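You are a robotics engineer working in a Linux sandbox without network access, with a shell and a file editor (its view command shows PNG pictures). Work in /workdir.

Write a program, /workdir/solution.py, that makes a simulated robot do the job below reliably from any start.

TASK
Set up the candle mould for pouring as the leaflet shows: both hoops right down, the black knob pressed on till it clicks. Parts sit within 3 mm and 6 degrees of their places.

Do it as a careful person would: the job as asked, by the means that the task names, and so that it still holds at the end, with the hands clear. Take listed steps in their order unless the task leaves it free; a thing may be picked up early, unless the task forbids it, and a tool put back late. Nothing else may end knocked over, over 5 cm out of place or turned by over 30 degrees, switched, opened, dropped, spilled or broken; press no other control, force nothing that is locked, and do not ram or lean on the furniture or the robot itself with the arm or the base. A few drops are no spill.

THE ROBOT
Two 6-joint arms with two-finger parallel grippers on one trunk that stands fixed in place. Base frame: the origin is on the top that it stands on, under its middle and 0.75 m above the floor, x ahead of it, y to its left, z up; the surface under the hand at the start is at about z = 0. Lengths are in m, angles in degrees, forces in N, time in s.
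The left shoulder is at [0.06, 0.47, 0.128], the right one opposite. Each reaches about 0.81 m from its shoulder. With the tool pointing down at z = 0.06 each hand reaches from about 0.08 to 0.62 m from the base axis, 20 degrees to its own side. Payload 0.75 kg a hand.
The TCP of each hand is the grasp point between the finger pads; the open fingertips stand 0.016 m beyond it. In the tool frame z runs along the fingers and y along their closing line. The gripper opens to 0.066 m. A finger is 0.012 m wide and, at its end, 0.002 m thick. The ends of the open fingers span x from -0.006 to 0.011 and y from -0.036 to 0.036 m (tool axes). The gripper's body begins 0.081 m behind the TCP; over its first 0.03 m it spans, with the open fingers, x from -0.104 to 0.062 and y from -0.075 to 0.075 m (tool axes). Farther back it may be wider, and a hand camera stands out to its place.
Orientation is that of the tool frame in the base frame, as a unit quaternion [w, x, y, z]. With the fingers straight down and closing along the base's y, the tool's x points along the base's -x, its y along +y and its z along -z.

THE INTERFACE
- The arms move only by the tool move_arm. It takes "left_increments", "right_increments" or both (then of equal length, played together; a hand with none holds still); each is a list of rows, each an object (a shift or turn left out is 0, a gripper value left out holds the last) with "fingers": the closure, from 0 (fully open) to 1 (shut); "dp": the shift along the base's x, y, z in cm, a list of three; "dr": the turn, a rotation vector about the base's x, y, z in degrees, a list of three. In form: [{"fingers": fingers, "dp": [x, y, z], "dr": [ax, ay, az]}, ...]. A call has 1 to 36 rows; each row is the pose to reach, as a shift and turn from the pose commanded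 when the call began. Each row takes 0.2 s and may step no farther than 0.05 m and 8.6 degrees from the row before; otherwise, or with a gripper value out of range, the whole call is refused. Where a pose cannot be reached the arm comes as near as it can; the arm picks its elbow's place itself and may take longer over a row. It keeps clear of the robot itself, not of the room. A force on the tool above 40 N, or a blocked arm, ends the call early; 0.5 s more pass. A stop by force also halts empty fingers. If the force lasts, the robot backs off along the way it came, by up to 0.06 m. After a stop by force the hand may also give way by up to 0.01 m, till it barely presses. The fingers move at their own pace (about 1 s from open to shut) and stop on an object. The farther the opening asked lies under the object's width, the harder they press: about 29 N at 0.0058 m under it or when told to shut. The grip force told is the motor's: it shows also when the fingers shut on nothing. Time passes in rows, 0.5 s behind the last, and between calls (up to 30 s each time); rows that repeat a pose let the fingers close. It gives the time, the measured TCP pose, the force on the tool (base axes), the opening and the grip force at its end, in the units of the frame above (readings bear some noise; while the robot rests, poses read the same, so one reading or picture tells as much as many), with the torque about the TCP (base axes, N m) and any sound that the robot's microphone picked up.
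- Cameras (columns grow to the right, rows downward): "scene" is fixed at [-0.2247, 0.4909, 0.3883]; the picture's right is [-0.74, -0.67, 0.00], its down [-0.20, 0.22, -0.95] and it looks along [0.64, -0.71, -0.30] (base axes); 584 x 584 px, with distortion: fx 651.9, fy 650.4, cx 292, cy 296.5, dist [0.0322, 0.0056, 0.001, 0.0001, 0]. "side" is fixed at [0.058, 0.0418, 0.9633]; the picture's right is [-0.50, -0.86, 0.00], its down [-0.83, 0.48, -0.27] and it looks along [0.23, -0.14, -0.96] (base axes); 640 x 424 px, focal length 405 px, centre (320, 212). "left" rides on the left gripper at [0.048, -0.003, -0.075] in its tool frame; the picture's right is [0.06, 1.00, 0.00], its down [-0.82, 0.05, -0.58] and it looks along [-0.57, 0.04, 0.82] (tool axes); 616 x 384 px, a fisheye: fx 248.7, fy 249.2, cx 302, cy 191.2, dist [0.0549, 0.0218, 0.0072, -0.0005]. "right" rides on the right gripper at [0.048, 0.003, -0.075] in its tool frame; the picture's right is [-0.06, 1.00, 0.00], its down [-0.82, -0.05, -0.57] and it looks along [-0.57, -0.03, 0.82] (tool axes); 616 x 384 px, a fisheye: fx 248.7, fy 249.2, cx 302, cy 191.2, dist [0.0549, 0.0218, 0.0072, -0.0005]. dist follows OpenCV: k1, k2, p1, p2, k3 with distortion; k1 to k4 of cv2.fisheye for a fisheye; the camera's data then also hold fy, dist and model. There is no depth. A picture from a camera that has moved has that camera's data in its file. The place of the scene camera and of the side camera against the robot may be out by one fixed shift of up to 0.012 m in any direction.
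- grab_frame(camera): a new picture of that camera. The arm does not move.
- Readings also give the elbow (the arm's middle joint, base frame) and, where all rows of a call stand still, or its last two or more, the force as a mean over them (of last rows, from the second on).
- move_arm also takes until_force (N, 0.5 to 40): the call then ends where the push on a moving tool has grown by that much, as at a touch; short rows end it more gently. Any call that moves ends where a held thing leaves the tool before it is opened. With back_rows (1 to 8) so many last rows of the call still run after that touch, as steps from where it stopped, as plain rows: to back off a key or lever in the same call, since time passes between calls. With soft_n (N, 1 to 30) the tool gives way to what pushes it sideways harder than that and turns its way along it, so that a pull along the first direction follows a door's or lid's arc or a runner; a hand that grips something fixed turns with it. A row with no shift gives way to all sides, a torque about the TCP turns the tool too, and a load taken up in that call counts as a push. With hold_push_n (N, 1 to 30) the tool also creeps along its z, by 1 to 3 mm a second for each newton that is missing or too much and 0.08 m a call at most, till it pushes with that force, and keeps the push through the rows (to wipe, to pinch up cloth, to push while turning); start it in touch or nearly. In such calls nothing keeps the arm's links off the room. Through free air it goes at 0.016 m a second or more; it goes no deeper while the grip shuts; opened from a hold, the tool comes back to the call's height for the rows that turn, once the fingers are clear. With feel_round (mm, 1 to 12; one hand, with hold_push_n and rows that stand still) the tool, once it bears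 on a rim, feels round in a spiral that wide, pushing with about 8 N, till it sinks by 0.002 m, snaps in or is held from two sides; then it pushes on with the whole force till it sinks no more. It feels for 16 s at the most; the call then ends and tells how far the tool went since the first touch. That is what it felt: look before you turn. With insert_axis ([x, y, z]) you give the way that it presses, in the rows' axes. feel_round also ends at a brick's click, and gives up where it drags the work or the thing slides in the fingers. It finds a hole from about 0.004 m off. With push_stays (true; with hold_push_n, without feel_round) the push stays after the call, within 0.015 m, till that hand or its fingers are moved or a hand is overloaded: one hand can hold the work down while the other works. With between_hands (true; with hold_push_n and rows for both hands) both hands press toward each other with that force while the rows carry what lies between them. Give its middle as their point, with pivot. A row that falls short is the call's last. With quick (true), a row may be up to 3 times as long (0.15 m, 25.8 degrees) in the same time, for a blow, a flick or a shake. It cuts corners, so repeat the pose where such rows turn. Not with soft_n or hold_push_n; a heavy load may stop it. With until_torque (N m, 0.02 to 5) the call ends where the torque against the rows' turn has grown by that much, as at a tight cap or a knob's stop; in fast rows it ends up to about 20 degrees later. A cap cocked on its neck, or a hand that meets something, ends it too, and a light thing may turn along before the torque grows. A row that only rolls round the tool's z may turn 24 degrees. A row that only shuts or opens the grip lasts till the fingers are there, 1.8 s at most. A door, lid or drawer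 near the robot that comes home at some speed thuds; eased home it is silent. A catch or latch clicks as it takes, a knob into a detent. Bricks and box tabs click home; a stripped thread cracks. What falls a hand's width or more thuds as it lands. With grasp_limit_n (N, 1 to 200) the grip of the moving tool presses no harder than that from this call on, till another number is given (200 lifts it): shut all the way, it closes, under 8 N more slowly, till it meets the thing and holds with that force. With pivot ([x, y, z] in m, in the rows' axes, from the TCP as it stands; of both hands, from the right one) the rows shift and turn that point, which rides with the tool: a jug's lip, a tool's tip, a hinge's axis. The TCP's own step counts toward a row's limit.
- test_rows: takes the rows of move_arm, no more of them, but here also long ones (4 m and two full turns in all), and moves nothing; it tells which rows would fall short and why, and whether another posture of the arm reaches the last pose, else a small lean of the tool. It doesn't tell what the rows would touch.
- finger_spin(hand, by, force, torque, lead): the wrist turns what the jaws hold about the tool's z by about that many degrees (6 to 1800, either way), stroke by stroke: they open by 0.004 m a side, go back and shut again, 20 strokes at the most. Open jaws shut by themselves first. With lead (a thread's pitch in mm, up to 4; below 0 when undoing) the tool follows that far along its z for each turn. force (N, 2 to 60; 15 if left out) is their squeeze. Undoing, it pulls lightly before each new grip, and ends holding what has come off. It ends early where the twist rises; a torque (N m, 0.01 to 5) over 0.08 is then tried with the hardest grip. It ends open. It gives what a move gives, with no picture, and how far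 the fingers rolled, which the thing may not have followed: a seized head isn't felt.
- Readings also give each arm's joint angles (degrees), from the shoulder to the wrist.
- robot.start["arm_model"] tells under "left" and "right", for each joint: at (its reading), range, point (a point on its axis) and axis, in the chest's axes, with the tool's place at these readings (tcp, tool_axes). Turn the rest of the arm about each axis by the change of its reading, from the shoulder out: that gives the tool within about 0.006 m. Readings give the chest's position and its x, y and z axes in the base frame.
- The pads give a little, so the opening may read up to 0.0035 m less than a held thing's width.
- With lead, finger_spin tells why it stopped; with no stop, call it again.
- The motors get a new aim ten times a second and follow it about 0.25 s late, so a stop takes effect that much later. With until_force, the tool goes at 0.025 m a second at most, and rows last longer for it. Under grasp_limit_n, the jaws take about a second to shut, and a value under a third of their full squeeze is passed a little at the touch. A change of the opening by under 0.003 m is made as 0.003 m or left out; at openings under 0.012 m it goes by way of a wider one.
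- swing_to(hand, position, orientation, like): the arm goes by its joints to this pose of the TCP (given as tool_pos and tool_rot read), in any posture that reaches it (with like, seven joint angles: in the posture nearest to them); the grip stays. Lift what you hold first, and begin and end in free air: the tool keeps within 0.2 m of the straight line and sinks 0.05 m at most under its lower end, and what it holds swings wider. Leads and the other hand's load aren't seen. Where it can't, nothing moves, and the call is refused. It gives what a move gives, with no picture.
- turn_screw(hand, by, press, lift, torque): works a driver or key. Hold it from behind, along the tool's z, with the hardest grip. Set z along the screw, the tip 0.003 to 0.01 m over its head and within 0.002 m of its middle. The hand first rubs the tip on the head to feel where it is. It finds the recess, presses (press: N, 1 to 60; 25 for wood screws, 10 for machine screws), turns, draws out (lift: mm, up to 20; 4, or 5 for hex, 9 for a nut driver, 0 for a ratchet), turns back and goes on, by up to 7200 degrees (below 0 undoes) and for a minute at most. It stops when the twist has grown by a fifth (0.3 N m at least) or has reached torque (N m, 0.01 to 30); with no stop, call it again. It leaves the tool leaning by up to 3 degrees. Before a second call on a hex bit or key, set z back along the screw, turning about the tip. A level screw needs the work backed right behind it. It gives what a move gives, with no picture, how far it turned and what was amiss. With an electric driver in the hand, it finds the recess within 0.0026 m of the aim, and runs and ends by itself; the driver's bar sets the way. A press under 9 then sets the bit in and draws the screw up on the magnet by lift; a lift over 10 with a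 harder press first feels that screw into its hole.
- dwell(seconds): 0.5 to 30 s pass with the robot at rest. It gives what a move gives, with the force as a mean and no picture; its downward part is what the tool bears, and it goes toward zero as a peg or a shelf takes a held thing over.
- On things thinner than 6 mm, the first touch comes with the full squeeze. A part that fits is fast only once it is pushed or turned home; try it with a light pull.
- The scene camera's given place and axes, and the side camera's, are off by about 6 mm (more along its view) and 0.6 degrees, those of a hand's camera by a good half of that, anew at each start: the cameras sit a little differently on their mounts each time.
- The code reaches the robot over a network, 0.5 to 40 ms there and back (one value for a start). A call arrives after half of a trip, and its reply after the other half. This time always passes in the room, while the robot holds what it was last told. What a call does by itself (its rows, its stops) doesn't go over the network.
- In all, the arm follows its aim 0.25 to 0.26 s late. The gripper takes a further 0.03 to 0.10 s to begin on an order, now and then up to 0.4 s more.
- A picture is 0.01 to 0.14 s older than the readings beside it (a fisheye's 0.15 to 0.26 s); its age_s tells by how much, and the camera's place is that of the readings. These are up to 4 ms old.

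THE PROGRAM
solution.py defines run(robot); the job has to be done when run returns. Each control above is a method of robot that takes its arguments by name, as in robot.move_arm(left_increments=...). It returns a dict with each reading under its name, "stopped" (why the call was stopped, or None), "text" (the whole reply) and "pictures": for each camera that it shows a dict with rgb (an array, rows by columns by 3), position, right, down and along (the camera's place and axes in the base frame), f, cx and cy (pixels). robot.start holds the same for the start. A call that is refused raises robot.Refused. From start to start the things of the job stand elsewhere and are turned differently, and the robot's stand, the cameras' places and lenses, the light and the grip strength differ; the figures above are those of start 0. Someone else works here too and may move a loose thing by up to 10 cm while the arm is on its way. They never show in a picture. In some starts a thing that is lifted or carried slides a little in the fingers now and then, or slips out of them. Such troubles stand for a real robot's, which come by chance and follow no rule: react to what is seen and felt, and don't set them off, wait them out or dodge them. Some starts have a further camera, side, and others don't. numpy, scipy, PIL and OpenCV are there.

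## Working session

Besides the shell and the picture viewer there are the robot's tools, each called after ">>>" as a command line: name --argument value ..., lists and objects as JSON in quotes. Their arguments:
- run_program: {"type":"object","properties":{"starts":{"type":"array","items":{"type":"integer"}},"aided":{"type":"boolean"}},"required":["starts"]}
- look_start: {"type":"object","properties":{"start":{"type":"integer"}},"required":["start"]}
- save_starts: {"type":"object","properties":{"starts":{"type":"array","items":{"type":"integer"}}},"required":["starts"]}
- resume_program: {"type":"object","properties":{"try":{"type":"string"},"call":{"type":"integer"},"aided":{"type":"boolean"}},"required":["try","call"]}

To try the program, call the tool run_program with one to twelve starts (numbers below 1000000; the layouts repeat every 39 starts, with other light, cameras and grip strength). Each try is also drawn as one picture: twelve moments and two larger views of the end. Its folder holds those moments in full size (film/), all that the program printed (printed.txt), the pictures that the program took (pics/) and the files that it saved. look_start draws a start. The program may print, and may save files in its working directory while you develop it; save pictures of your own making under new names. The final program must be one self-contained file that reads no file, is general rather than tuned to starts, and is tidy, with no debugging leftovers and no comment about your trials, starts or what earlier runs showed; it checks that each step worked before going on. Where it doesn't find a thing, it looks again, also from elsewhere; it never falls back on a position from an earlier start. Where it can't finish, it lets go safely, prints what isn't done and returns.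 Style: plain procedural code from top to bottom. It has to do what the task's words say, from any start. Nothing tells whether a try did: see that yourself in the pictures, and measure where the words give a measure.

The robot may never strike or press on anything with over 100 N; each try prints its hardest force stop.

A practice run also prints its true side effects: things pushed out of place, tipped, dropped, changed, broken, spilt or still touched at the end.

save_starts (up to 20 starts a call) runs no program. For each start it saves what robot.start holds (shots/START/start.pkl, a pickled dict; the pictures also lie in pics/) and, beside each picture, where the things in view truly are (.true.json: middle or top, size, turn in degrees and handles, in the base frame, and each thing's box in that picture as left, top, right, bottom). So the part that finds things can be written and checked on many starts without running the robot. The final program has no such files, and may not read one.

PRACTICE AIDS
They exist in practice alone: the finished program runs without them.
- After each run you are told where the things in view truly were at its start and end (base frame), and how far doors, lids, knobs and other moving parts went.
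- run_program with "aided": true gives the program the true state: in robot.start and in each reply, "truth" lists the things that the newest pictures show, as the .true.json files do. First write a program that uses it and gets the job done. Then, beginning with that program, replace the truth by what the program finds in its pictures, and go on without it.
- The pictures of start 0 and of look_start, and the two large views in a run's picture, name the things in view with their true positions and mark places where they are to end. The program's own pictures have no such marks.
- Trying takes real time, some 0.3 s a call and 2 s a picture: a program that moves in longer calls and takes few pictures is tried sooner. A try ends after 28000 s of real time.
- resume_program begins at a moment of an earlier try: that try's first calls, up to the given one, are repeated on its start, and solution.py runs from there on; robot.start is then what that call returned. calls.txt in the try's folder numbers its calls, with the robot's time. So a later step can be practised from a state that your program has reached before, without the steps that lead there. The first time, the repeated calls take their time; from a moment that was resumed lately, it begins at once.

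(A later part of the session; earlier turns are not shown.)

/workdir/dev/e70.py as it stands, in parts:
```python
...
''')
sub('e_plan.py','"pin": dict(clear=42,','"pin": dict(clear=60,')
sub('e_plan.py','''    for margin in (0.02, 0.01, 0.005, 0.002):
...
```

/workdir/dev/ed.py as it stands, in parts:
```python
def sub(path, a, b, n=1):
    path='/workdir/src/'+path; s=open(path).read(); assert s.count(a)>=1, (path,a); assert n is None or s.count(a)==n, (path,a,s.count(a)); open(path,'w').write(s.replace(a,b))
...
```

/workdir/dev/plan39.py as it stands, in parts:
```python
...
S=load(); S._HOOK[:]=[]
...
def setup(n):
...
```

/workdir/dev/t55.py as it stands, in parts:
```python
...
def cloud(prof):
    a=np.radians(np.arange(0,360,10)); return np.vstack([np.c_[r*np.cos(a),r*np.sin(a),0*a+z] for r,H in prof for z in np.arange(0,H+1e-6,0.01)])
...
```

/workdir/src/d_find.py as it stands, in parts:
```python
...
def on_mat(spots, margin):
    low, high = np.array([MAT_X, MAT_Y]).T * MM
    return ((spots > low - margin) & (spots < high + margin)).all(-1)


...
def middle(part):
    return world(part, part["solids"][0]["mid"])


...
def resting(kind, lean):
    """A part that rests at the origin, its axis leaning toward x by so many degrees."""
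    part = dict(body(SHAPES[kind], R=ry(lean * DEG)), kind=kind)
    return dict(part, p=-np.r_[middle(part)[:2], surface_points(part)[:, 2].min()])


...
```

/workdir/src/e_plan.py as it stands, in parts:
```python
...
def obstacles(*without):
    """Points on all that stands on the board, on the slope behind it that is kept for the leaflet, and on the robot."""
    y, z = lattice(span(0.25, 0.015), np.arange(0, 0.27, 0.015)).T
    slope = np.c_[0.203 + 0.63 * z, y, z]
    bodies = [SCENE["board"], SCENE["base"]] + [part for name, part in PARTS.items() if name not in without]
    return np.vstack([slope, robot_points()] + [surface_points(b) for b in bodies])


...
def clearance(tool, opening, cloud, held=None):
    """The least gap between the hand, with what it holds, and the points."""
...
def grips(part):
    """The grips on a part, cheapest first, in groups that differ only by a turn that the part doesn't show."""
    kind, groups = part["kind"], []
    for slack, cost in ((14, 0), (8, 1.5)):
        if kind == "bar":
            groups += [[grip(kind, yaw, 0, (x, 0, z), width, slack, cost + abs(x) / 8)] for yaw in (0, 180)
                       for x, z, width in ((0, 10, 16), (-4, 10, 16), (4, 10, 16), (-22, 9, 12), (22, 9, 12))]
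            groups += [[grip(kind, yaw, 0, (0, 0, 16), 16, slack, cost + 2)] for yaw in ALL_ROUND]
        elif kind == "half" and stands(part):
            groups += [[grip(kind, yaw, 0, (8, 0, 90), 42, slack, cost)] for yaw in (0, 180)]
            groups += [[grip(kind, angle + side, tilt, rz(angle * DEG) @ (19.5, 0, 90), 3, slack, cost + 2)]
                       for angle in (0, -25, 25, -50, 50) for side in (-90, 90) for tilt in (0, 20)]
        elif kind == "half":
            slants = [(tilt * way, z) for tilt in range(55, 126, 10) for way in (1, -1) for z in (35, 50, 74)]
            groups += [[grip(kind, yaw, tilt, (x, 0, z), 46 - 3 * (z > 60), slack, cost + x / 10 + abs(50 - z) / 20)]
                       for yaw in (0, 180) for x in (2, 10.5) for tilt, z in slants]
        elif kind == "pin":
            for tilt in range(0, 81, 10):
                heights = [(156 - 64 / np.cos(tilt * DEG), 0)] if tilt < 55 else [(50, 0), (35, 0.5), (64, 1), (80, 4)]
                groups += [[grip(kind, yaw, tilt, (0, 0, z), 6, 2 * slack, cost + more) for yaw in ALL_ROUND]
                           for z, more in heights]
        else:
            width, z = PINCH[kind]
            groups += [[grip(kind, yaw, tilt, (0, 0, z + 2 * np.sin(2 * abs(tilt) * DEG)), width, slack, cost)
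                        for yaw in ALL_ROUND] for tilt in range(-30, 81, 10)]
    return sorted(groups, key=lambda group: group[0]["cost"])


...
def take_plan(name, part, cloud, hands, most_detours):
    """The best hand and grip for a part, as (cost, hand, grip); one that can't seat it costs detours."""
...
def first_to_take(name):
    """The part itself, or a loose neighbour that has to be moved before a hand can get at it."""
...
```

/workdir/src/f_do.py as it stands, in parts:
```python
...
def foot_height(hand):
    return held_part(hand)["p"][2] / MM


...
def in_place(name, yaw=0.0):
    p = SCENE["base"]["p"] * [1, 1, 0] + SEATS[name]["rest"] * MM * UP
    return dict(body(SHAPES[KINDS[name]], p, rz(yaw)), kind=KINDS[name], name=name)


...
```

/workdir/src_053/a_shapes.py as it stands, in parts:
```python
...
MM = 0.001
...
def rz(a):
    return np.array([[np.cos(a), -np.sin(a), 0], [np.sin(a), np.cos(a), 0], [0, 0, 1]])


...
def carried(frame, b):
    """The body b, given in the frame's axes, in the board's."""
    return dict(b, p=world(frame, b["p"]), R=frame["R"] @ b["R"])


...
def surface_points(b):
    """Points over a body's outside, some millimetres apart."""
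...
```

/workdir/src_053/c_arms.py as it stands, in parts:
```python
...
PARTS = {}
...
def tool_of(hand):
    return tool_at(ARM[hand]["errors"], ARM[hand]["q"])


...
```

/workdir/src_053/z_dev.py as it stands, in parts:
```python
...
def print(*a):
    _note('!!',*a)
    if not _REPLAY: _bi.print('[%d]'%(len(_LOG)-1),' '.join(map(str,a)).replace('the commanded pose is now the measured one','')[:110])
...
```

```bash
cd /workdir/dev; python3 - <<'EOF'
from ed import *
sub('e_plan.py','for yaw in (0, 180) for x in (2, 10.5) for tilt, z in slants]','for yaw in (0, 180) for x in (2, 10.5, 14) for tilt, z in slants]')
EOF
cd ..; ./build.sh; cd dev; export OMP_NUM_THREADS=1 OPENBLAS_NUM_THREADS=1; timeout 500 python3 t61.py; cat plan39.py; grep -i "half" ../runs/054_start644/printed.txt | tail -8; ls ../runs/054_start644
```

```text
cpu 36 s, calls 25, pictures 11
{'knob': array([ -4., 283.,   9.]), 'bar': array([  72., -298.,    8.]), 'collar': array([ 121., -225.,    9.]), 'small hoop': array([-111., -259.,    9.]), 'large hoop': array([ -91., -126.,    9.]), 'second half': array([-138.,  203.,    9.]), 'first half': array([-55.,  95.,   9.]), 'pin': array([ 124., -102.,    9.])}
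second half
087 True 0.45/54 [-131.93  226.9     6.28] x axis [-0.    0.04  1.  ] z axis [-0.1   0.99 -0.04] cost 8.177821137576117 left (array([14.,  0., 50.]), np.float64(65.0))
093 True 0.48/58 [-132.2   227.02    3.58] x axis [-0.02 -0.01  1.  ] z axis [-0.1   1.    0.01] cost 7.8435390762553014 left (array([14.,  0., 50.]), np.float64(65.0))
098 True 0.50/60 [-132.04  227.33    3.33] x axis [-0.01 -0.01  1.  ] z axis [-0.1   1.    0.01] cost 7.767675411208158 left (array([14.,  0., 50.]), np.float64(65.0))
130 True 0.34/40 [-132.86  227.57    5.74] x axis [-0.01  0.01  1.  ] z axis [-0.08  1.   -0.01] cost 7.927178896157322 left (array([14.,  0., 50.]), np.float64(65.0))
from rp import *
import json,time
from multiprocessing import Pool
S=load(); S._HOOK[:]=[]
from t10 import truth,NAME
def setup(n):
    st=pickle.load(open(f'/workdir/shots/{n}/start.pkl','rb'))
    class R: start=st
    S.wake(R); T=truth(n); b=[np.array(t['centre']) for t in T if t['name']=='mould base'][0]*[1,1,0]
    for h in S.HANDS: S.ARM[h]['errors'][6:9]=S.SHOULDER[h]-b
    hs=[t for t in T if t['name']=='mould half']
    for name,kind in S.KINDS.items():
        t=hs.pop() if kind=='half' and hs else next((t for t in T if t['name']==NAME[kind] and kind!='half'),None)
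        if t is None: print(n,'no',name); continue
        if kind=='pin' and t['p'][2]<0.07:
            ax=np.array({14:(-.995,.02,-.1),22:(.92,.02,.39),32:(.04,-.995,-.1)}[n]); R=S.rz(np.arctan2(ax[1],ax[0]))@S.ry(np.arccos(ax[2]))
            S.PARTS[name]=dict(S.body(S.SHAPES[kind],t['p']-R[:,2]*.078,R),kind=kind,name=name); continue
        S.PARTS[name]=dict(S.standing(kind,t['p'][:2],np.radians(t['yaw'])),name=name)
    for h in S.HANDS: move(h,S.robot_pose(h,*S.PARK[h]))
def move(h,pose): S.ARM[h]['q']=S.joints_to(h,pose)
S.go=lambda robot,h,poses,**k: move(h,poses[-1])
def trav(h,goal,op):
    o='left' if h=='right' else 'right'; home=S.robot_pose(o,*S.PARK[o])
    if S.norm(S.tool_of(o)['p']-home['p'])>.03: S.route(o,home,.066); move(o,home)
    r=S.route(h,goal,op); move(h,goal); return max(p['p'][2] for p in r)
def one(n):
    setup(n); out=f'{n:2}'; t0=time.time()
    for name,kind in S.KINDS.items():
        out+=' |'
        if name in S.PARTS:
          try:
            for k in range(4):
                cost,h,held=S.take_plan(name,S.PARTS[name],S.obstacles(name),S.HANDS,2)
                if h is None: out+=' NONE'; break
                tilt=np.degrees(np.arccos(-held["R"][2,2]))*(-1 if held["R"][0,2]>0 else 1); out+=f' {h[0].upper()}'+(f'{tilt:.0f}' if abs(tilt)>1 else '')+(f'({cost:.1f})' if cost%3>.7 or cost>6 else '')+('w' if held['width']<.004 else '')+('n' if held['opening']-held['width']<.0085 else '')
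                hv=S.hover(S.PARTS[name],held)
                if not S.in_sight(h,hv,S.PARTS[name]['p']): out+='v'; trav(h,S.viewpoint(h,S.PARTS[name]['p'],.05,.2),.066)
                trav(h,hv,held['opening']); move(h,S.raised(S.tool_for(S.PARTS.pop(name),held),.02)); S.ARM[h]['holds']=held=dict(held,name=name)
                c,yaw=S.seat_plan(h,name,held,S.obstacles(name))
                if c<=S.DETOUR[kind]:
                    trav(h,S.over_base(h,S.SEATS[name]['clear'],yaw,(55 if kind=="half" else 0,0)),held['width']); S.ARM[h]['holds']=None
                    se=S.SEATS[name]; S.PARTS[name]=dict(S.body(S.SHAPES[kind],S.UP*se['rest']*1e-3,S.rz(yaw)),kind=kind,name=name)
                    move(h,S.tool_for(dict(p=S.UP*se['stages'][-1]*1e-3,R=S.rz(yaw)),held)); S.withdraw(None,h); trav("right",S.viewpoint("right",S.PARTS[name]["p"],.09,.16 if se["rest"]<100 else .21,-35*S.DEG),.066); trav("right",S.viewpoint("right",S.PARTS[name]["p"],.09,.16 if se["rest"]<100 else .21,35*S.DEG),.066); break
                pl=S.rest_plan(h,held,name); trav(h,S.raised(S.tool_for(S.landing(pl,held),held),.02),held['width']); S.ARM[h]['holds']=None; S.PARTS[name]=dict(pl,name=name); move(h,S.hover(pl,held))
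          except Exception as e:
            import traceback; out+=' ERR '+str(e)[:40]+str([(f.name,f.lineno) for f in traceback.extract_tb(e.__traceback__)]); S.ARM[h]['holds']=None; move(h,S.robot_pose(h,*S.PARK[h]))
        else: out+=' -'
        se=S.SEATS[name]; S.PARTS[name]=dict(S.body(S.SHAPES[kind],S.UP*se['rest']*1e-3,S.rz(np.radians(se.get('yaws',[0])[0]))),kind=kind,name=name)
    return out+' %.0fs'%(time.time()-t0)
if __name__=='__main__':
    with Pool(2) as p:
        for o in p.imap(one,[int(a) for a in sys.argv[1:]] or [n for n in range(39) if n!=36]): print(o)
first half: neither hand can get at it
first half: neither hand can get at it
first half: neither hand can get at it
first half: neither hand can get at it
first half: neither hand can get at it
first half: neither hand can get at it
first half: the fingers missed it
Not done: first half, second half, large hoop, small hoop, collar, bar, knob
calls.txt
film
film.png
pics
printed.txt
solution.py
```

```bash
cd /workdir/dev; export OMP_NUM_THREADS=1 OPENBLAS_NUM_THREADS=1; time timeout 560 python3 plan39.py; awk 'length>120' ../src/[a-x]*.py
```

```text
 0 | R10 | L R | R | R | R | R | R(2.2) | L R 8s
 1 | R20(0.7) | R | L R | R | R-20(1.3) | R | R | R20(0.7) 6s
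 2 | R | R | R | R | R | R | R | L R 6s
 3 | R | R(2.7) | R(2.3) | R | R | R10 | R | L R 9s
 4 | R | L R | R | R | R | R | R | L R 16s
 5 | R20(0.7) | L R | L R | R | R | R | R | L R 7s
 6 | R30(1.8) | R | L R | R | R | R | R | L R 6s
 7 | R40(2.4) | R | R | R | R | R | R | L R 10s
 8 | R40(2.8) | L R | R | R | R | R20(0.8) | R | L R 9s
 9 | R20(0.7) | L R | R | R | R | R | R(1.9) | L R 7s
10 | R30(1.1) | R | L R | R | R | R | R | L R 5s
11 | R20(0.9) | L R | R | R | R | R | R | L R 7s
12 | R20(0.7) | R | L R | R | R | R | R | L R 6s
13 | R30(1.9) | R(0.7) | R | R | R | R | R | L R 6s
14 | R80(17.3)v | R | L R | R | R | R | R | L R 7s
15 | R10 | L R | R | R | R | R | R | L R 7s
16 | R | L R | R | R | R | R | R(1.6) | L R 9s
17 | R20(0.7) | L R | R | R | R | R | R | L10 R 8s
18 | R20(0.7) | L R | R | R | R | R30(1.2) | R | L R 11s
19 | R20(0.7) | R | L R | R | R | R20(1.0) | R | L R 7s
20 | R | R | L R | R | R | R | R | L R 5s
21 | R30(1.1) | L R | R | R | R | R | R | L R 7s
22 | R80(9.8)v | R(1.0) | R | R | R | R | R | L R 10s
23 | R | L R | R R | R | R | R40(1.9) | R | L R 7s
24 | R30(1.9) | L R | R | R | R | R40(1.9) | R | L R 8s
25 | R10 | R | R | R | R | R | R(0.9) | L R 7s
26 | R30(1.1) | R | R | R | R | R | R | L R 7s
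27 | R10 | L R | R R | R | R | R10 | R | L R 9s
28 | R20(0.7) | R(1.7) | L R | R | R | R | R | L R 6s
29 | R20(0.7) | L R | R | R | R | R30(1.2) | R | L R 6s
30 | R20(0.7) | L R | L R | R | R | R | R | L R 6s
31 | R10 | R | R | R | R-10 | R | R | L R 5s
32 | R70(8.1)v | L R | R | R | R | R | R | L R 8s
33 | R10 | R(1.1) | R | R | R | R | R | L R 7s
34 | R10 | L R | R | R | R | R40(1.9) | R | L R 7s
35 | R20(1.0) | R | L R | R | R | R | R | L R 6s
37 | R10 | L R | L R | R | R | R10 | R(2.3) | L R 6s
38 | R40(2.4) | R(1.5) | L R | R | R | R | R | L R 6s
            elif clearance(tool_of(hand), arm["opening"], obstacles(), arm["holds"]) < 3 * MM and foot_height(hand) < 80:
    for h in HANDS: print(h, len(ARM[h]["shots"]), (ARM[h]["errors"]/np.r_[[DEG]*6,[MM]*3,[DEG]*3,[MM]*3]).round(1).tolist())
real	2m21.900s
user	4m38.924s
sys	0m0.208s
```

```bash
cd /workdir/dev; export OMP_NUM_THREADS=1 OPENBLAS_NUM_THREADS=1; python3 - <<'EOF'
from ed import *
sub('f_do.py','''            elif clearance(tool_of(hand), arm["opening"], obstacles(), arm["holds"]) < 3 * MM and foot_height(hand) < 80:
''','''            elif foot_height(hand) < 80 and clearance(tool_of(hand), 0, obstacles(), arm["holds"]) < 3 * MM:
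''')
EOF
cd ..; ./build.sh; cd dev; sed 's/^from t10 import/S.SEATS["pin"]["clear"]=42\nfrom t10 import/' plan39.py > plan39b.py; python3 plan39b.py 14 22 32 7 8 38
```

```text
14 | R80(17.3)v | R | L R | R | R | R | R | L R 7s
22 | R80(9.8)v | R(1.0) | R | R | R | R | R | L R 10s
32 | R70(8.1)v | L R | R | R | R | R | R | L R 8s
 7 | R40(2.4) | R | R | R | R | R | R | L R 9s
 8 | R40(2.8) | L R | R | R | R | R20(0.8) | R | L R 9s
38 | R40(2.4) | R(1.5) | L R | R | R | R | R | L R 6s
```

>>> run_program --starts '[644,632,645,624,628,647,648,649,650,651,652,653]'

```text
start 644: the program ran to its end; ended at 628 s after 256 calls; force stops 0; side effects: none; picture: runs/056_start644/film.png
truly, at the start (base frame, m): wick pin middle [0.489, -0.216, 0.087], turned -119.0 degrees; mould half middle [0.227, 0.075, 0.059], turned -90.0 degrees; mould half middle [0.304, -0.01, 0.059], turned 122.0 degrees; large hoop middle [0.274, -0.241, 0.017], turned -117.0 degrees; small hoop middle [0.254, -0.374, 0.017], turned -36.0 degrees; pouring collar middle [0.487, -0.34, 0.023], turned -72.0 degrees; centring bar middle [0.437, -0.413, 0.016], turned -13.0 degrees; wick knob middle [0.361, 0.167, 0.02], turned -130.0 degrees; tea towel middle [0.422, 0.5, 0.003], its own corners [[0.536, 0.667, 0.001], [0.531, 0.665, 0.003], [0.532, 0.658, 0.004], [0.532, 0.654, 0.006]], 26% lying open; mould base middle [0.365, -0.115, 0.022], turned -90.0 degrees; mould kit board middle [0.385, -0.115, 0.011], turned -90.0 degrees; mould leaflet middle [0.67, -0.115, 0.133], turned -90.0 degrees
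truly, at the end (base frame, m): wick pin middle [0.366, -0.115, 0.093], turned -109.0 degrees; mould half middle [0.365, -0.104, 0.075], turned 92.0 degrees; mould half middle [0.366, -0.127, 0.075], turned -90.0 degrees; large hoop middle [0.365, -0.115, 0.043], turned -130.0 degrees; small hoop middle [0.366, -0.115, 0.095], turned -16.0 degrees; pouring collar middle [0.365, -0.115, 0.127], turned -42.0 degrees; centring bar middle [0.366, -0.116, 0.148], turned 92.0 degrees; wick knob middle [0.366, -0.115, 0.168], turned -165.0 degrees; tea towel middle [0.422, 0.5, 0.003], its own corners [[0.536, 0.667, 0.001], [0.531, 0.665, 0.003], [0.532, 0.658, 0.004], [0.532, 0.654, 0.006]], 26% lying open
[256] The mould is set up.

start 632: the program ran to its end; ended at 876 s after 328 calls; force stops 0; side effects: none; picture: runs/056_start632/film.png
truly, at the start (base frame, m): wick pin middle [0.498, 0.078, 0.087], turned 35.0 degrees; mould half middle [0.268, -0.091, 0.059], turned -31.0 degrees; mould half middle [0.343, 0.145, 0.059], turned -169.0 degrees; large hoop middle [0.239, -0.226, 0.017], turned -177.0 degrees; small hoop middle [0.223, -0.322, 0.017], turned -83.0 degrees; pouring collar middle [0.508, -0.055, 0.023], turned -27.0 degrees; centring bar middle [0.507, -0.375, 0.016], turned -115.0 degrees; wick knob middle [0.416, 0.209, 0.02], turned 41.0 degrees; mould base middle [0.365, -0.115, 0.022], turned -90.0 degrees; mould kit board middle [0.385, -0.115, 0.011], turned -90.0 degrees; mould leaflet middle [0.67, -0.115, 0.133], turned -90.0 degrees; ball finial middle [0.46, -0.16, 0.672], turned -90.0 degrees
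truly, at the end (base frame, m): wick pin middle [0.365, -0.115, 0.093], turned 139.0 degrees; mould half middle [0.365, -0.126, 0.075], turned -89.0 degrees; mould half middle [0.365, -0.103, 0.075], turned 90.0 degrees; large hoop middle [0.366, -0.114, 0.043], turned -179.0 degrees; small hoop middle [0.365, -0.115, 0.095], turned -83.0 degrees; pouring collar middle [0.365, -0.114, 0.127], turned -27.0 degrees; centring bar middle [0.365, -0.115, 0.148], turned -90.0 degrees; wick knob middle [0.365, -0.115, 0.168], turned -22.0 degrees; tea towel middle [0.421, 0.5, 0.003], its own corners [[0.536, 0.667, 0.001], [0.531, 0.665, 0.003], [0.532, 0.659, 0.004], [0.532, 0.654, 0.006]], 26% lying open
[103] second half: the right arm was stopped: stopped in row 11 (right hand): the held thing left the tool; 
[110] second half: neither hand can get at it
[114] second half: neither hand can get at it
[118] second half: neither hand can get at it
[122] second half: neither hand can get at it
[126] second half: neither hand can get at it
[130] second half: neither hand can get at it
[134] second half: neither hand can get at it
[138] second half: neither hand can get at it
[281] knob: it isn't where it was
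[328] The mould is set up.

start 645: the program ran to its end; ended at 726 s after 312 calls; force stops 0; side effects: none; picture: runs/056_start645/film.png
truly, at the start (base frame, m): wick pin middle [0.487, 0.025, 0.087], turned -35.0 degrees; mould half middle [0.224, -0.123, 0.059], turned -169.0 degrees; mould half middle [0.33, 0.165, 0.059], turned -107.0 degrees; large hoop middle [0.229, -0.237, 0.017], turned 154.0 degrees; small hoop middle [0.26, -0.363, 0.017], turned 131.0 degrees; pouring collar middle [0.468, -0.178, 0.023], turned 101.0 degrees; centring bar middle [0.466, -0.374, 0.016], turned -145.0 degrees; wick knob middle [0.453, 0.186, 0.02], turned -25.0 degrees; mould base middle [0.365, -0.115, 0.022], turned -90.0 degrees; mould kit board middle [0.385, -0.115, 0.011], turned -90.0 degrees; mould leaflet middle [0.67, -0.115, 0.133], turned -90.0 degrees
truly, at the end (base frame, m): wick pin middle [0.365, -0.115, 0.093], turned -30.0 degrees; mould half middle [0.365, -0.126, 0.075], turned -89.0 degrees; mould half middle [0.365, -0.103, 0.075], turned 90.0 degrees; large hoop middle [0.365, -0.115, 0.043], turned 140.0 degrees; small hoop middle [0.365, -0.115, 0.095], turned 146.0 degrees; pouring collar middle [0.365, -0.114, 0.127], turned 146.0 degrees; centring bar middle [0.365, -0.115, 0.148], turned -89.0 degrees; wick knob middle [0.365, -0.115, 0.168], turned -53.0 degrees; tea towel middle [0.421, 0.5, 0.003], its own corners [[0.536, 0.667, 0.001], [0.531, 0.665, 0.003], [0.532, 0.659, 0.004], [0.532, 0.654, 0.006]], 26% lying open
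[312] The mould is set up.

start 624: the program ran to its end; ended at 627 s after 266 calls; force stops 0; side effects: none; picture: runs/056_start624/film.png
truly, at the start (base frame, m): wick pin middle [0.486, -0.127, 0.087], turned 5.0 degrees; mould half middle [0.293, 0.003, 0.059], turned -43.0 degrees; mould half middle [0.254, 0.129, 0.059], turned -46.0 degrees; large hoop middle [0.222, -0.214, 0.017], turned 58.0 degrees; small hoop middle [0.319, -0.229, 0.017], turned 71.0 degrees; pouring collar middle [0.499, -0.246, 0.023], turned 115.0 degrees; centring bar middle [0.448, -0.342, 0.016], turned -111.0 degrees; wick knob middle [0.396, 0.182, 0.02], turned 13.0 degrees; mould base middle [0.365, -0.115, 0.022], turned -90.0 degrees; mould kit board middle [0.385, -0.115, 0.011], turned -90.0 degrees; mould leaflet middle [0.669, -0.105, 0.133], turned -91.0 degrees
truly, at the end (base frame, m): wick pin middle [0.365, -0.115, 0.093], turned 24.0 degrees; mould half middle [0.365, -0.104, 0.075], turned 90.0 degrees; mould half middle [0.365, -0.126, 0.075], turned -90.0 degrees; large hoop middle [0.364, -0.115, 0.043], turned 56.0 degrees; small hoop middle [0.364, -0.115, 0.095], turned 160.0 degrees; pouring collar middle [0.365, -0.115, 0.127], turned 162.0 degrees; centring bar middle [0.365, -0.115, 0.148], turned -90.0 degrees; wick knob middle [0.365, -0.115, 0.168], turned -17.0 degrees; tea towel middle [0.422, 0.5, 0.003], its own corners [[0.536, 0.667, 0.001], [0.531, 0.665, 0.003], [0.532, 0.658, 0.004], [0.532, 0.654, 0.006]], 26% lying open
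[266] The mould is set up.

start 628: the program ran to its end; ended at 638 s after 262 calls; force stops 0; side effects: none; picture: runs/056_start628/film.png
truly, at the start (base frame, m): wick pin middle [0.419, -0.256, 0.087], turned 161.0 degrees; mould half middle [0.246, 0.01, 0.059], turned 124.0 degrees; mould half middle [0.246, 0.159, 0.059], turned -64.0 degrees; large hoop middle [0.277, -0.217, 0.017], turned 93.0 degrees; small hoop middle [0.353, -0.376, 0.017], turned 144.0 degrees; pouring collar middle [0.503, -0.304, 0.023], turned 73.0 degrees; centring bar middle [0.459, -0.421, 0.016], turned -122.0 degrees; wick knob middle [0.396, 0.186, 0.02], turned 12.0 degrees; tea towel middle [0.422, 0.5, 0.003], its own corners [[0.536, 0.667, 0.001], [0.531, 0.665, 0.003], [0.532, 0.658, 0.004], [0.532, 0.654, 0.006]], 26% lying open; mould base middle [0.365, -0.115, 0.022], turned -90.0 degrees; mould kit board middle [0.385, -0.115, 0.011], turned -90.0 degrees
truly, at the end (base frame, m): wick pin middle [0.365, -0.115, 0.093], turned 177.0 degrees; mould half middle [0.365, -0.126, 0.075], turned -91.0 degrees; mould half middle [0.365, -0.103, 0.075], turned 89.0 degrees; large hoop middle [0.365, -0.114, 0.043], turned 35.0 degrees; small hoop middle [0.365, -0.115, 0.095], turned 176.0 degrees; pouring collar middle [0.365, -0.116, 0.127], turned 123.0 degrees; centring bar middle [0.365, -0.115, 0.148], turned -89.0 degrees; wick knob middle [0.365, -0.115, 0.168], turned -17.0 degrees; tea towel middle [0.422, 0.5, 0.003], its own corners [[0.536, 0.667, 0.001], [0.531, 0.665, 0.003], [0.532, 0.658, 0.004], [0.532, 0.654, 0.006]], 26% lying open
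[218] knob: it isn't where it was
[262] The mould is set up.

start 647: the program ran to its end; ended at 648 s after 259 calls; force stops 0; side effects: none; picture: runs/056_start647/film.png
truly, at the start (base frame, m): wick pin middle [0.471, -0.171, 0.087], turned -125.0 degrees; mould half middle [0.294, -0.006, 0.059], turned -122.0 degrees; mould half middle [0.25, 0.164, 0.059], turned -12.0 degrees; large hoop middle [0.289, -0.256, 0.017], turned -173.0 degrees; small hoop middle [0.315, -0.335, 0.017], turned -90.0 degrees; pouring collar middle [0.514, 0.047, 0.023], turned -93.0 degrees; centring bar middle [0.394, -0.41, 0.016], turned -48.0 degrees; wick knob middle [0.4, 0.167, 0.02], turned 47.0 degrees; tea towel middle [0.422, 0.5, 0.003], its own corners [[0.536, 0.667, 0.001], [0.531, 0.665, 0.003], [0.532, 0.658, 0.004], [0.532, 0.654, 0.006]], 26% lying open; mould base middle [0.365, -0.115, 0.022], turned -90.0 degrees; mould kit board middle [0.385, -0.115, 0.011], turned -90.0 degrees; mould leaflet middle [0.67, -0.115, 0.133], turned -90.0 degrees; ball finial middle [0.46, -0.16, 0.672], turned -90.0 degrees
truly, at the end (base frame, m): wick pin middle [0.365, -0.115, 0.093], turned -65.0 degrees; mould half middle [0.366, -0.104, 0.075], turned 89.0 degrees; mould half middle [0.365, -0.126, 0.075], turned -91.0 degrees; large hoop middle [0.366, -0.115, 0.043], turned 171.0 degrees; small hoop middle [0.366, -0.115, 0.095], turned -74.0 degrees; pouring collar middle [0.366, -0.115, 0.127], turned -78.0 degrees; centring bar middle [0.366, -0.115, 0.148], turned 89.0 degrees; wick knob middle [0.365, -0.115, 0.168], turned 32.0 degrees; tea towel middle [0.422, 0.5, 0.003], its own corners [[0.536, 0.667, 0.001], [0.531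, 0.665, 0.003], [0.532, 0.658, 0.004], [0.532, 0.654, 0.006]], 26% lying open
[259] The mould is set up.

start 648: the program ran to its end; ended at 768 s after 338 calls; force stops 0; side effects: none; picture: runs/056_start648/film.png
truly, at the start (base frame, m): wick pin middle [0.433, 0.088, 0.087], turned 95.0 degrees; mould half middle [0.272, -0.063, 0.059], turned -3.0 degrees; mould half middle [0.281, 0.12, 0.059], turned -177.0 degrees; large hoop middle [0.238, -0.16, 0.017], turned 8.0 degrees; small hoop middle [0.259, -0.346, 0.017], turned 59.0 degrees; pouring collar middle [0.517, 0.045, 0.023], turned -9.0 degrees; centring bar middle [0.445, -0.432, 0.016], turned 135.0 degrees; wick knob middle [0.437, 0.156, 0.02], turned -86.0 degrees; mould base middle [0.365, -0.115, 0.022], turned -90.0 degrees; mould kit board middle [0.385, -0.115, 0.011], turned -90.0 degrees; mould leaflet middle [0.67, -0.115, 0.133], turned -90.0 degrees; thumb nut middle [0.515, -0.345, 0.667], turned -90.0 degrees; thumb nut middle [0.515, -0.4, 0.667], turned -90.0 degrees
truly, at the end (base frame, m): wick pin middle [0.365, -0.115, 0.093], turned 88.0 degrees; mould half middle [0.365, -0.103, 0.075], turned 90.0 degrees; mould half middle [0.365, -0.126, 0.075], turned -90.0 degrees; large hoop middle [0.365, -0.115, 0.043], turned -34.0 degrees; small hoop middle [0.365, -0.115, 0.095], turned 74.0 degrees; pouring collar middle [0.365, -0.114, 0.127], turned -10.0 degrees; centring bar middle [0.365, -0.115, 0.148], turned -90.0 degrees; wick knob middle [0.365, -0.115, 0.168], turned -101.0 degrees; tea towel middle [0.422, 0.5, 0.003], its own corners [[0.536, 0.667, 0.001], [0.531, 0.665, 0.003], [0.532, 0.658, 0.004], [0.532, 0.654, 0.006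]], 26% lying open
[338] The mould is set up.

start 649: the program ran to its end; ended at 527 s after 223 calls; force stops 0; side effects: none; picture: runs/056_start649/film.png
truly, at the start (base frame, m): wick pin middle [0.343, -0.005, 0.087], turned -47.0 degrees; mould half middle [0.201, -0.109, 0.059], turned 64.0 degrees; mould half middle [0.204, -0.018, 0.059], turned -133.0 degrees; large hoop middle [0.203, -0.233, 0.017], turned -98.0 degrees; small hoop middle [0.221, -0.333, 0.017], turned -164.0 degrees; pouring collar middle [0.446, -0.138, 0.023], turned -112.0 degrees; centring bar middle [0.329, -0.349, 0.02], turned -148.0 degrees; wick knob middle [0.351, 0.176, 0.02], turned 123.0 degrees; tea towel middle [0.371, 0.5, 0.003], its own corners [[0.486, 0.667, 0.001], [0.481, 0.665, 0.003], [0.482, 0.659, 0.004], [0.482, 0.654, 0.006]], 26% lying open; mould base middle [0.315, -0.115, 0.022], turned -90.0 degrees; mould kit board middle [0.335, -0.115, 0.011], turned -90.0 degrees
truly, at the end (base frame, m): wick pin middle [0.315, -0.115, 0.093], turned -47.0 degrees; mould half middle [0.315, -0.103, 0.075], turned 90.0 degrees; mould half middle [0.315, -0.126, 0.075], turned -90.0 degrees; large hoop middle [0.316, -0.115, 0.043], turned -99.0 degrees; small hoop middle [0.315, -0.115, 0.095], turned -149.0 degrees; pouring collar middle [0.316, -0.115, 0.127], turned -112.0 degrees; centring bar middle [0.314, -0.115, 0.148], turned -90.0 degrees; wick knob middle [0.315, -0.115, 0.168], turned 48.0 degrees; tea towel middle [0.371, 0.5, 0.003], its own corners [[0.486, 0.667, 0.001], [0.481, 0.665, 0.003], [0.482, 0.659, 0.004], [0.482, 0.654, 0.006]], 26% lying open; mould base middle [0.315, -0.115, 0.022], turned -90.0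 degrees
[223] The mould is set up.

start 650: the program ran to its end; ended at 753 s after 332 calls; force stops 0; side effects: none; picture: runs/056_start650/film.png
truly, at the start (base frame, m): wick pin middle [0.516, 0.001, 0.087], turned -110.0 degrees; mould half middle [0.276, -0.022, 0.059], turned 122.0 degrees; mould half middle [0.271, 0.037, 0.059], turned -154.0 degrees; large hoop middle [0.225, -0.25, 0.017], turned 162.0 degrees; small hoop middle [0.235, -0.34, 0.017], turned 88.0 degrees; pouring collar middle [0.463, -0.26, 0.023], turned 66.0 degrees; centring bar middle [0.458, -0.358, 0.016], turned -40.0 degrees; wick knob middle [0.444, 0.189, 0.02], turned 149.0 degrees; tea towel middle [0.422, 0.5, 0.003], its own corners [[0.536, 0.667, 0.001], [0.531, 0.665, 0.003], [0.532, 0.658, 0.004], [0.532, 0.654, 0.006]], 26% lying open; mould base middle [0.365, -0.115, 0.022], turned -90.0 degrees; mould kit board middle [0.385, -0.115, 0.011], turned -90.0 degrees; mould leaflet middle [0.668, -0.148, 0.133], turned -90.0 degrees
truly, at the end (base frame, m): wick pin middle [0.365, -0.115, 0.093], turned -107.0 degrees; mould half middle [0.365, -0.127, 0.075], turned -91.0 degrees; mould half middle [0.365, -0.104, 0.075], turned 89.0 degrees; large hoop middle [0.365, -0.116, 0.043], turned 161.0 degrees; small hoop middle [0.366, -0.115, 0.095], turned 89.0 degrees; pouring collar middle [0.366, -0.115, 0.127], turned 81.0 degrees; centring bar middle [0.365, -0.115, 0.148], turned 90.0 degrees; wick knob middle [0.365, -0.115, 0.168], turned 104.0 degrees; tea towel middle [0.422, 0.5, 0.003], its own corners [[0.536, 0.667, 0.001], [0.531, 0.665, 0.003], [0.532, 0.658, 0.004], [0.532, 0.654, 0.006]], 26% lying open
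[140] second half: the right arm was stopped: stopped in row 6 (right hand): the held thing left the tool; 
[332] The mould is set up.

start 651: the program ran to its end; ended at 648 s after 263 calls; force stops 0; side effects: none; picture: runs/056_start651/film.png
truly, at the start (base frame, m): wick pin middle [0.522, -0.185, 0.087], turned -170.0 degrees; mould half middle [0.272, -0.021, 0.059], turned -126.0 degrees; mould half middle [0.307, 0.054, 0.059], turned -76.0 degrees; large hoop middle [0.257, -0.201, 0.017], turned -30.0 degrees; small hoop middle [0.238, -0.366, 0.017], turned -143.0 degrees; pouring collar middle [0.485, -0.062, 0.023], turned -151.0 degrees; centring bar middle [0.363, -0.423, 0.016], turned 119.0 degrees; wick knob middle [0.479, 0.134, 0.02], turned -63.0 degrees; tea towel middle [0.422, 0.5, 0.003], its own corners [[0.536, 0.667, 0.001], [0.531, 0.665, 0.003], [0.532, 0.658, 0.004], [0.532, 0.654, 0.006]], 26% lying open; mould base middle [0.365, -0.115, 0.022], turned -90.0 degrees; mould kit board middle [0.385, -0.115, 0.011], turned -90.0 degrees
truly, at the end (base frame, m): wick pin middle [0.365, -0.115, 0.093], turned -154.0 degrees; mould half middle [0.366, -0.127, 0.075], turned -89.0 degrees; mould half middle [0.365, -0.104, 0.075], turned 90.0 degrees; large hoop middle [0.366, -0.115, 0.043], turned 45.0 degrees; small hoop middle [0.365, -0.115, 0.095], turned -128.0 degrees; pouring collar middle [0.365, -0.115, 0.127], turned -134.0 degrees; centring bar middle [0.365, -0.116, 0.148], turned 90.0 degrees; wick knob middle [0.365, -0.115, 0.168], turned -108.0 degrees; tea towel middle [0.422, 0.5, 0.003], its own corners [[0.536, 0.667, 0.001], [0.531, 0.665, 0.003], [0.532, 0.658, 0.004],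 [0.532, 0.654, 0.006]], 26% lying open
[263] The mould is set up.

start 652: the program ran to its end; ended at 607 s after 247 calls; force stops 0; side effects: none; picture: runs/056_start652/film.png
truly, at the start (base frame, m): wick pin middle [0.528, -0.137, 0.087], turned 26.0 degrees; mould half middle [0.319, 0.175, 0.059], turned 136.0 degrees; mould half middle [0.215, 0.063, 0.059], turned -27.0 degrees; large hoop middle [0.248, -0.279, 0.017], turned 86.0 degrees; small hoop middle [0.273, -0.416, 0.017], turned -179.0 degrees; pouring collar middle [0.41, -0.229, 0.023], turned -54.0 degrees; centring bar middle [0.466, -0.415, 0.016], turned -150.0 degrees; wick knob middle [0.387, 0.11, 0.02], turned 32.0 degrees; tea towel middle [0.421, 0.5, 0.003], its own corners [[0.536, 0.667, 0.001], [0.531, 0.665, 0.003], [0.532, 0.659, 0.004], [0.532, 0.654, 0.006]], 26% lying open; mould base middle [0.365, -0.115, 0.022], turned -90.0 degrees; mould kit board middle [0.385, -0.115, 0.011], turned -90.0 degrees
truly, at the end (base frame, m): wick pin middle [0.365, -0.115, 0.093], turned 40.0 degrees; mould half middle [0.365, -0.126, 0.075], turned -89.0 degrees; mould half middle [0.365, -0.103, 0.075], turned 91.0 degrees; large hoop middle [0.365, -0.115, 0.043], turned 87.0 degrees; small hoop middle [0.366, -0.115, 0.095], turned -149.0 degrees; pouring collar middle [0.366, -0.115, 0.127], turned -55.0 degrees; centring bar middle [0.365, -0.115, 0.148], turned -91.0 degrees; wick knob middle [0.365, -0.115, 0.168], turned 2.0 degrees; tea towel middle [0.421, 0.5, 0.003], its own corners [[0.536, 0.667, 0.001], [0.531, 0.665, 0.003], [0.532, 0.659, 0.004], [0.532, 0.654, 0.006]], 26% lying open
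[247] The mould is set up.

start 653: the program ran to its end; ended at 603 s after 252 calls; force stops 0; side effects: none; picture: runs/056_start653/film.png
truly, at the start (base frame, m): wick pin middle [0.525, -0.093, 0.087], turned 57.0 degrees; mould half middle [0.229, -0.214, 0.059], turned -55.0 degrees; mould half middle [0.344, 0.185, 0.059], turned -48.0 degrees; large hoop middle [0.32, -0.266, 0.017], turned 11.0 degrees; small hoop middle [0.247, -0.348, 0.017], turned -146.0 degrees; pouring collar middle [0.527, 0.013, 0.023], turned 98.0 degrees; centring bar middle [0.447, -0.381, 0.016], turned 155.0 degrees; wick knob middle [0.488, 0.173, 0.02], turned -178.0 degrees; mould base middle [0.365, -0.115, 0.022], turned -90.0 degrees; mould kit board middle [0.385, -0.115, 0.011], turned -90.0 degrees; mould leaflet middle [0.67, -0.115, 0.133], turned -90.0 degrees
truly, at the end (base frame, m): wick pin middle [0.365, -0.115, 0.093], turned 59.0 degrees; mould half middle [0.366, -0.104, 0.075], turned 90.0 degrees; mould half middle [0.365, -0.127, 0.075], turned -90.0 degrees; large hoop middle [0.365, -0.115, 0.043], turned 46.0 degrees; small hoop middle [0.366, -0.115, 0.095], turned -132.0 degrees; pouring collar middle [0.366, -0.115, 0.127], turned 98.0 degrees; centring bar middle [0.366, -0.115, 0.148], turned -91.0 degrees; wick knob middle [0.366, -0.115, 0.168], turned 123.0 degrees; tea towel middle [0.422, 0.5, 0.003], its own corners [[0.536, 0.667, 0.001], [0.531, 0.665, 0.003], [0.532, 0.658, 0.004], [0.532, 0.654, 0.006]], 26% lying open
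[252] The mould is set up.
```

```bash
cd /workdir; awk '/== second half/{f=1} f' runs/056_start632/notes.txt | cut -c1-190 | head -90; cat dev/show.py
```

```text
== second half (call 79, pic 23)
  take second half 3.11 left tilt 0 open 56 pinch (8.0 0.0 90.0) (-11.1 262.1 9.0)
  fit pic24 second half 0.50/130 (-10.6 262.7 8.9) moved (0.5 0.6 -0.1) (0.1 -0.1 -0.1)
  fit pic25 second half 0.51/167 (-10.6 262.5 9.7) moved (-0.0 -0.2 0.7) (-0.0 0.0 0.5)
  settle 1 (-0.2 0.5 0.3)
  shut 40.5
== second half (call 87, pic 25)
  held pic26 second half 0.53/110 at (-121.6 120.1 28.2) change (-0.3 0.2 -0.4) (-0.1 -0.2 -0.6)
  settle 1 (-0.1 0.5 -0.1)
  foot put (-120.8 119.7 9.0) [-2.1, 5.2, -1.7]
== second half (call 93, pic 26)
  take second half 0.08 right tilt 0 open 56 pinch (8.0 0.0 90.0) (-120.8 119.7 9.0)
  fit pic27 second half 0.71/186 (-121.2 122.3 8.4) moved (-0.4 2.6 -0.6) (0.1 -0.0 0.5)
  fit pic28 second half 0.70/276 (-121.4 122.7 9.1) moved (-0.3 0.4 0.7) (0.2 -0.1 -1.1)
  settle 2 (-0.5 0.6 0.1)
  shut 39.2
== second half (call 102, pic 28)
  call 103 ['stopped in row 11 (right hand): the held thing left the tool; the commanded pose is now the measured one']
!! second half: the right arm was stopped: stopped in row 11 (right hand): the held thing left the tool; the commanded pose is now the measured one
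== second half (call 103, pic 28)
== second half (call 110, pic 30)
  take second half inf None None (69.8 91.7 31.5)
!! second half: neither hand can get at it
== second half (call 110, pic 30)
== second half (call 114, pic 32)
  take second half inf None None (69.2 92.3 31.8)
!! second half: neither hand can get at it
== second half (call 114, pic 32)
== second half (call 118, pic 34)
  take second half inf None None (68.9 92.4 32.0)
!! second half: neither hand can get at it
== second half (call 118, pic 34)
== second half (call 122, pic 36)
  take second half inf None None (68.0 93.4 31.2)
!! second half: neither hand can get at it
== second half (call 122, pic 36)
== second half (call 126, pic 38)
  take second half inf None None (69.3 93.2 31.3)
!! second half: neither hand can get at it
== second half (call 126, pic 38)
== second half (call 130, pic 40)
  take second half inf None None (68.4 93.5 31.8)
!! second half: neither hand can get at it
== second half (call 130, pic 40)
== second half (call 134, pic 42)
  take second half inf None None (69.0 92.6 31.3)
!! second half: neither hand can get at it
== second half (call 134, pic 42)
== second half (call 138, pic 44)
  take second half inf None None (69.5 93.4 31.5)
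!! second half: neither hand can get at it
== second half (call 138, pic 44)
== second half (call 142, pic 46)
  take second half 11.48 right tilt 55 open 51 pinch (2.0 0.0 74.0) (69.7 92.4 31.9)
  fit pic47 second half 0.71/155 (68.4 92.7 31.6) moved (-1.2 0.2 -0.3) (4.0 -14.2 -0.1)
  fit pic48 second half 0.72/309 (68.5 93.0 31.1) moved (0.1 0.4 -0.5) (-0.4 0.6 -0.0)
  settle 0 (-0.6 -0.7 -0.6)
  shut 40.7
== second half (call 150, pic 48)
  held pic49 second half 0.68/229 at (160.5 -338.5 28.8) change (-0.4 -0.7 0.9) (2.6 0.0 1.5)
  settle 1 (-0.1 0.8 0.3)
  foot put (161.1 -340.3 8.4) [4.3, -0.7, 1.4]
== second half (call 158, pic 49)
  take second half 0.33 right tilt 0 open 56 pinch (8.0 0.0 90.0) (161.1 -340.3 9.0)
  fit pic50 second half 0.74/187 (161.2 -339.8 7.2) moved (0.2 0.5 -1.8) (0.2 0.0 -1.2)
  fit pic51 second half 0.78/270 (161.8 -341.5 8.1) moved (0.5 -1.6 0.9) (-0.3 0.1 -0.8)
  settle 0 (-0.3 -0.4 0.1)
  shut 39.4
== second half (call 164, pic 51)
  held pic52 second half 0.70/141 at (-1.7 55.3 47.6) change (-0.1 0.1 -0.2) (-0.1 0.0 -0.1)
  held pic53 second half 0.64/125 at (1.0 8.7 44.2) change (-0.0 -0.0 0.1) (-0.0 0.0 0.2)
  settle 4 (-0.3 -0.9 0.5)
  foot 30 (-0.2 0.7 29.9) [1.8, 1.2, -1.4]
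  foot 22.5 (0.5 2.1 24.3) [3.6, 4.6, 3.0]
== second half (call 177, pic 53)
  judge pic55 second half 0.63/184 (-0.6 -0.5 25.3) moved (-0.2 0.2 0.3) (0.0 0.2 2.3)
== large hoop (call 181, pic 55)
  take large hoop 0.03 right tilt 0 open 66 pinch (0.0 0.0 14.0) (-126.5 -110.6 9.0)
  fit pic56 large hoop 0.79/307 (-126.7 -111.3 9.8) moved (-0.3 -0.7 0.9) (-0.1 0.1 -0.0)
  fit pic57 large hoop 0.76/413 (-126.8 -111.2 9.8) moved (-0.1 0.1 -0.0) (-0.0 0.1 -0.0)
  settle 0 (0.3 -0.3 1.2)
  shut 55.9
== large hoop (call 187, pic 57)
  held pic58 large hoop 0.77/344 at (0.3 0.7 187.7) change (-0.6 0.0 0.1) (-0.0 -0.1 -0.0)
  held pic59 large hoop 0.78/347 at (-1.5 -0.9 136.0) change (0.1 -0.0 -0.0) (0.1 0.1 0.0)
  settle 3 (-0.3 -0.0 -0.8)
  foot 119 (-1.5 -0.4 120.0) [-4.2, -5.0, -2.2]
  foot 105 (-0.2 1.2 106.1) [-0.8, 0.3, -2.3]
  foot 91 (-0.5 0.8 92.2) [0.7, 2.2, 0.9]
  foot 81 (-0.5 0.5 81.4) [1.0, 0.9, -0.5]
"""show.py RUN:pic,pic ... [z] [raw]"""
from collect import *
S=load(); ims=[]
for a in sys.argv[1:]:
    if ':' not in a: continue
    run,pics=a.split(':'); D=collect(run)
    for p in map(int,pics.split(',')):
        es=[e for e in D['events'] if e['pic']==p]; sets=[]
        if es:
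            e=es[-1]; state(S,e); cam=full(S,D,e['cam'],p)
            if 'raw' not in sys.argv: sets=[(S.seen_edges(cam,e['part'],S.surroundings(cam,e['part'].get('name')))['uv'],(255,0,255)),(S.seen_edges(cam,S.body(S.BOARD+S.BASE),S.things(cam))['uv'],(0,255,255))]
        else: cam=dict(img=D['rgb'][p-1].astype(np.float32))
        ims.append(draw(cam,sets,2.2 if 'z' in sys.argv else 1,(175,0,435,220) if 'z' in sys.argv else None,text=f'{run[4:]} {p}'))
tile(ims,3)
```

```bash
cd /workdir/dev; export OMP_NUM_THREADS=1 OPENBLAS_NUM_THREADS=1; timeout 560 python3 show.py 056_start632:29,30,46,47,48,49; ls pics/m.png ../pics/m.png 2>/dev/null
```

```text
../pics/m.png
```

View /workdir/pics/m.png

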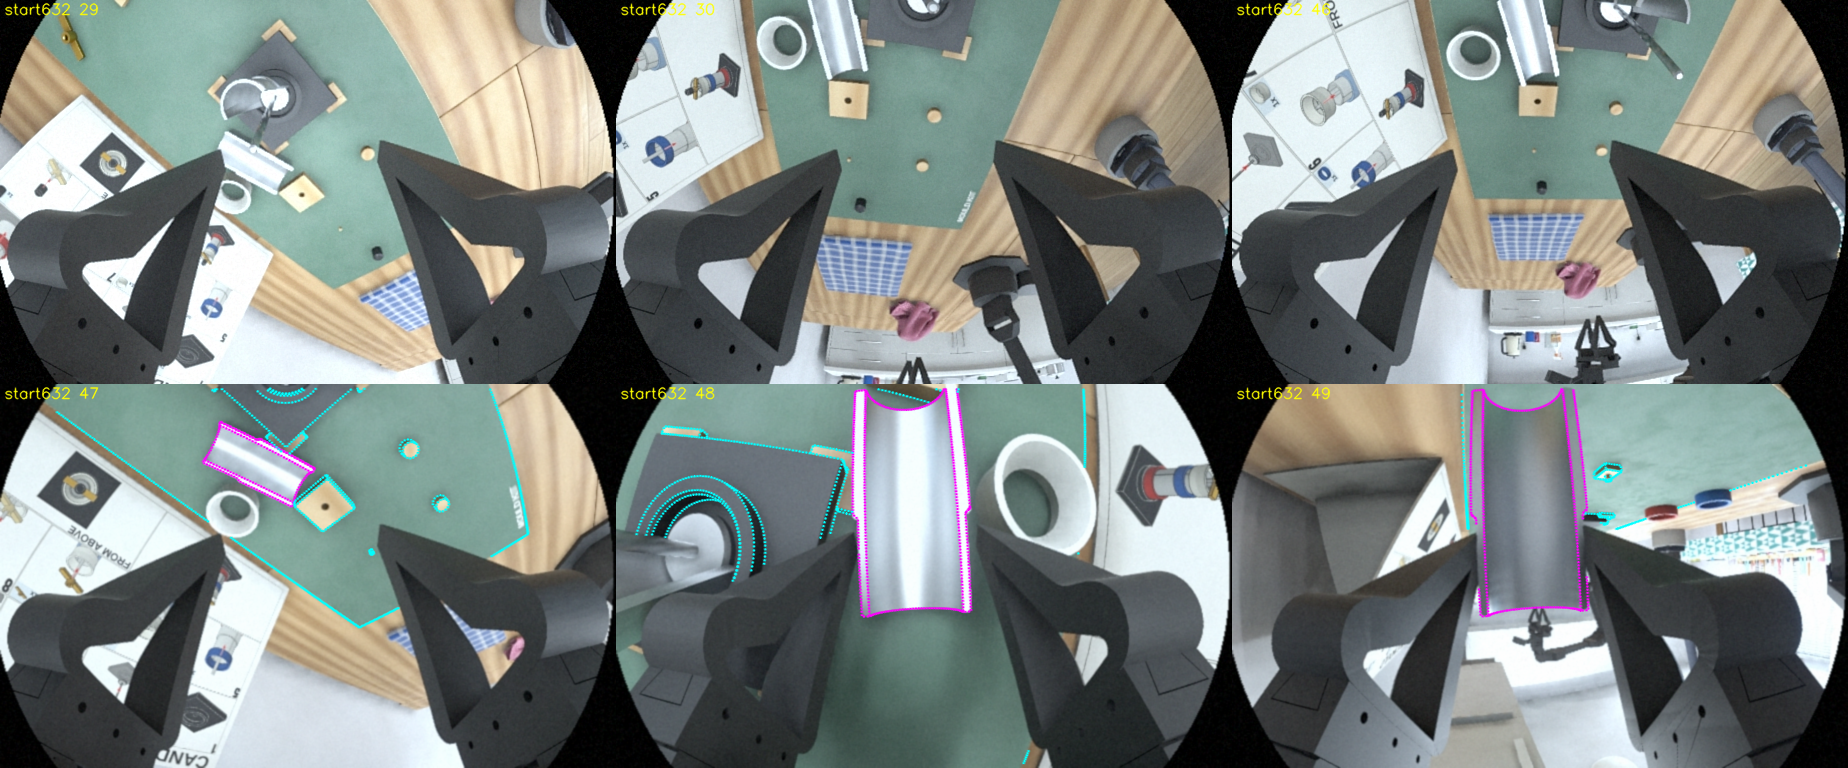

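```bash
cd /workdir/dev; cat > t64.py <<'EOF'
"""which lying halves near the mould can't be taken?"""
from plan39 import *
import sys
MM,DEG=S.MM,S.DEG
from scipy.spatial import cKDTree
def sample(seed):
    rng=np.random.default_rng(seed); setup(int(rng.choice([0,8,25,21,20,3])))
    S.PARTS['pin']=S.in_place('pin'); second=rng.random()<.6
    name='second half' if second else 'first half'
    if second: S.PARTS['first half']=S.in_place('first half',-90*DEG)
    S.PARTS.pop(name); cloud=S.obstacles(); tree=cKDTree(cloud[:,:2])
    while True:
        r=rng.uniform(.07,.16); a=rng.uniform(0,2*np.pi); lean=90 if rng.random()<.6 else -90
        part=S.carried(dict(p=np.r_[r*np.cos(a),r*np.sin(a),S.MAT],R=S.rz(rng.uniform(0,2*np.pi))),S.resting('half',lean))
        pts=S.surface_points(part)
        if tree.query(pts[:,:2])[0].min()>.003 and np.abs(pts[:,:2]).max(1).min()>.053 and S.on_mat(pts[:,:2],0).all(): break
    S.PARTS[name]=dict(part,name=name); return name,lean
def one(seed):
    name,lean=sample(seed); t=time.process_time()
    first=S.first_to_take(name)
    cost,h,held=S.take_plan(first,S.PARTS[first],S.obstacles(first),S.HANDS,2); P=S.PARTS[name]
    return seed,name,lean,(S.middle(P)[:2]*1e3).round(),round(np.degrees(np.arctan2(P['R'][1,2],P['R'][0,2]))),first,round(cost,1),h,round(time.process_time()-t,1)
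if __name__=='__main__':
    with Pool(2) as p: R=p.map(one,range(int(sys.argv[1]),int(sys.argv[2])))
    for r in R:
        if r[7] is None: print(r)
    print(len(R),'none',sum(r[7] is None for r in R),'neighbour',sum(r[5]!=r[1] for r in R),'cpu',np.mean([r[8] for r in R]))
EOF
export OMP_NUM_THREADS=1 OPENBLAS_NUM_THREADS=1; time timeout 570 python3 t64.py 0 160
```

```text
160 none 0 neighbour 0 cpu 0.9418749999999999
real	1m20.244s
user	2m34.576s
sys	0m0.278s
```

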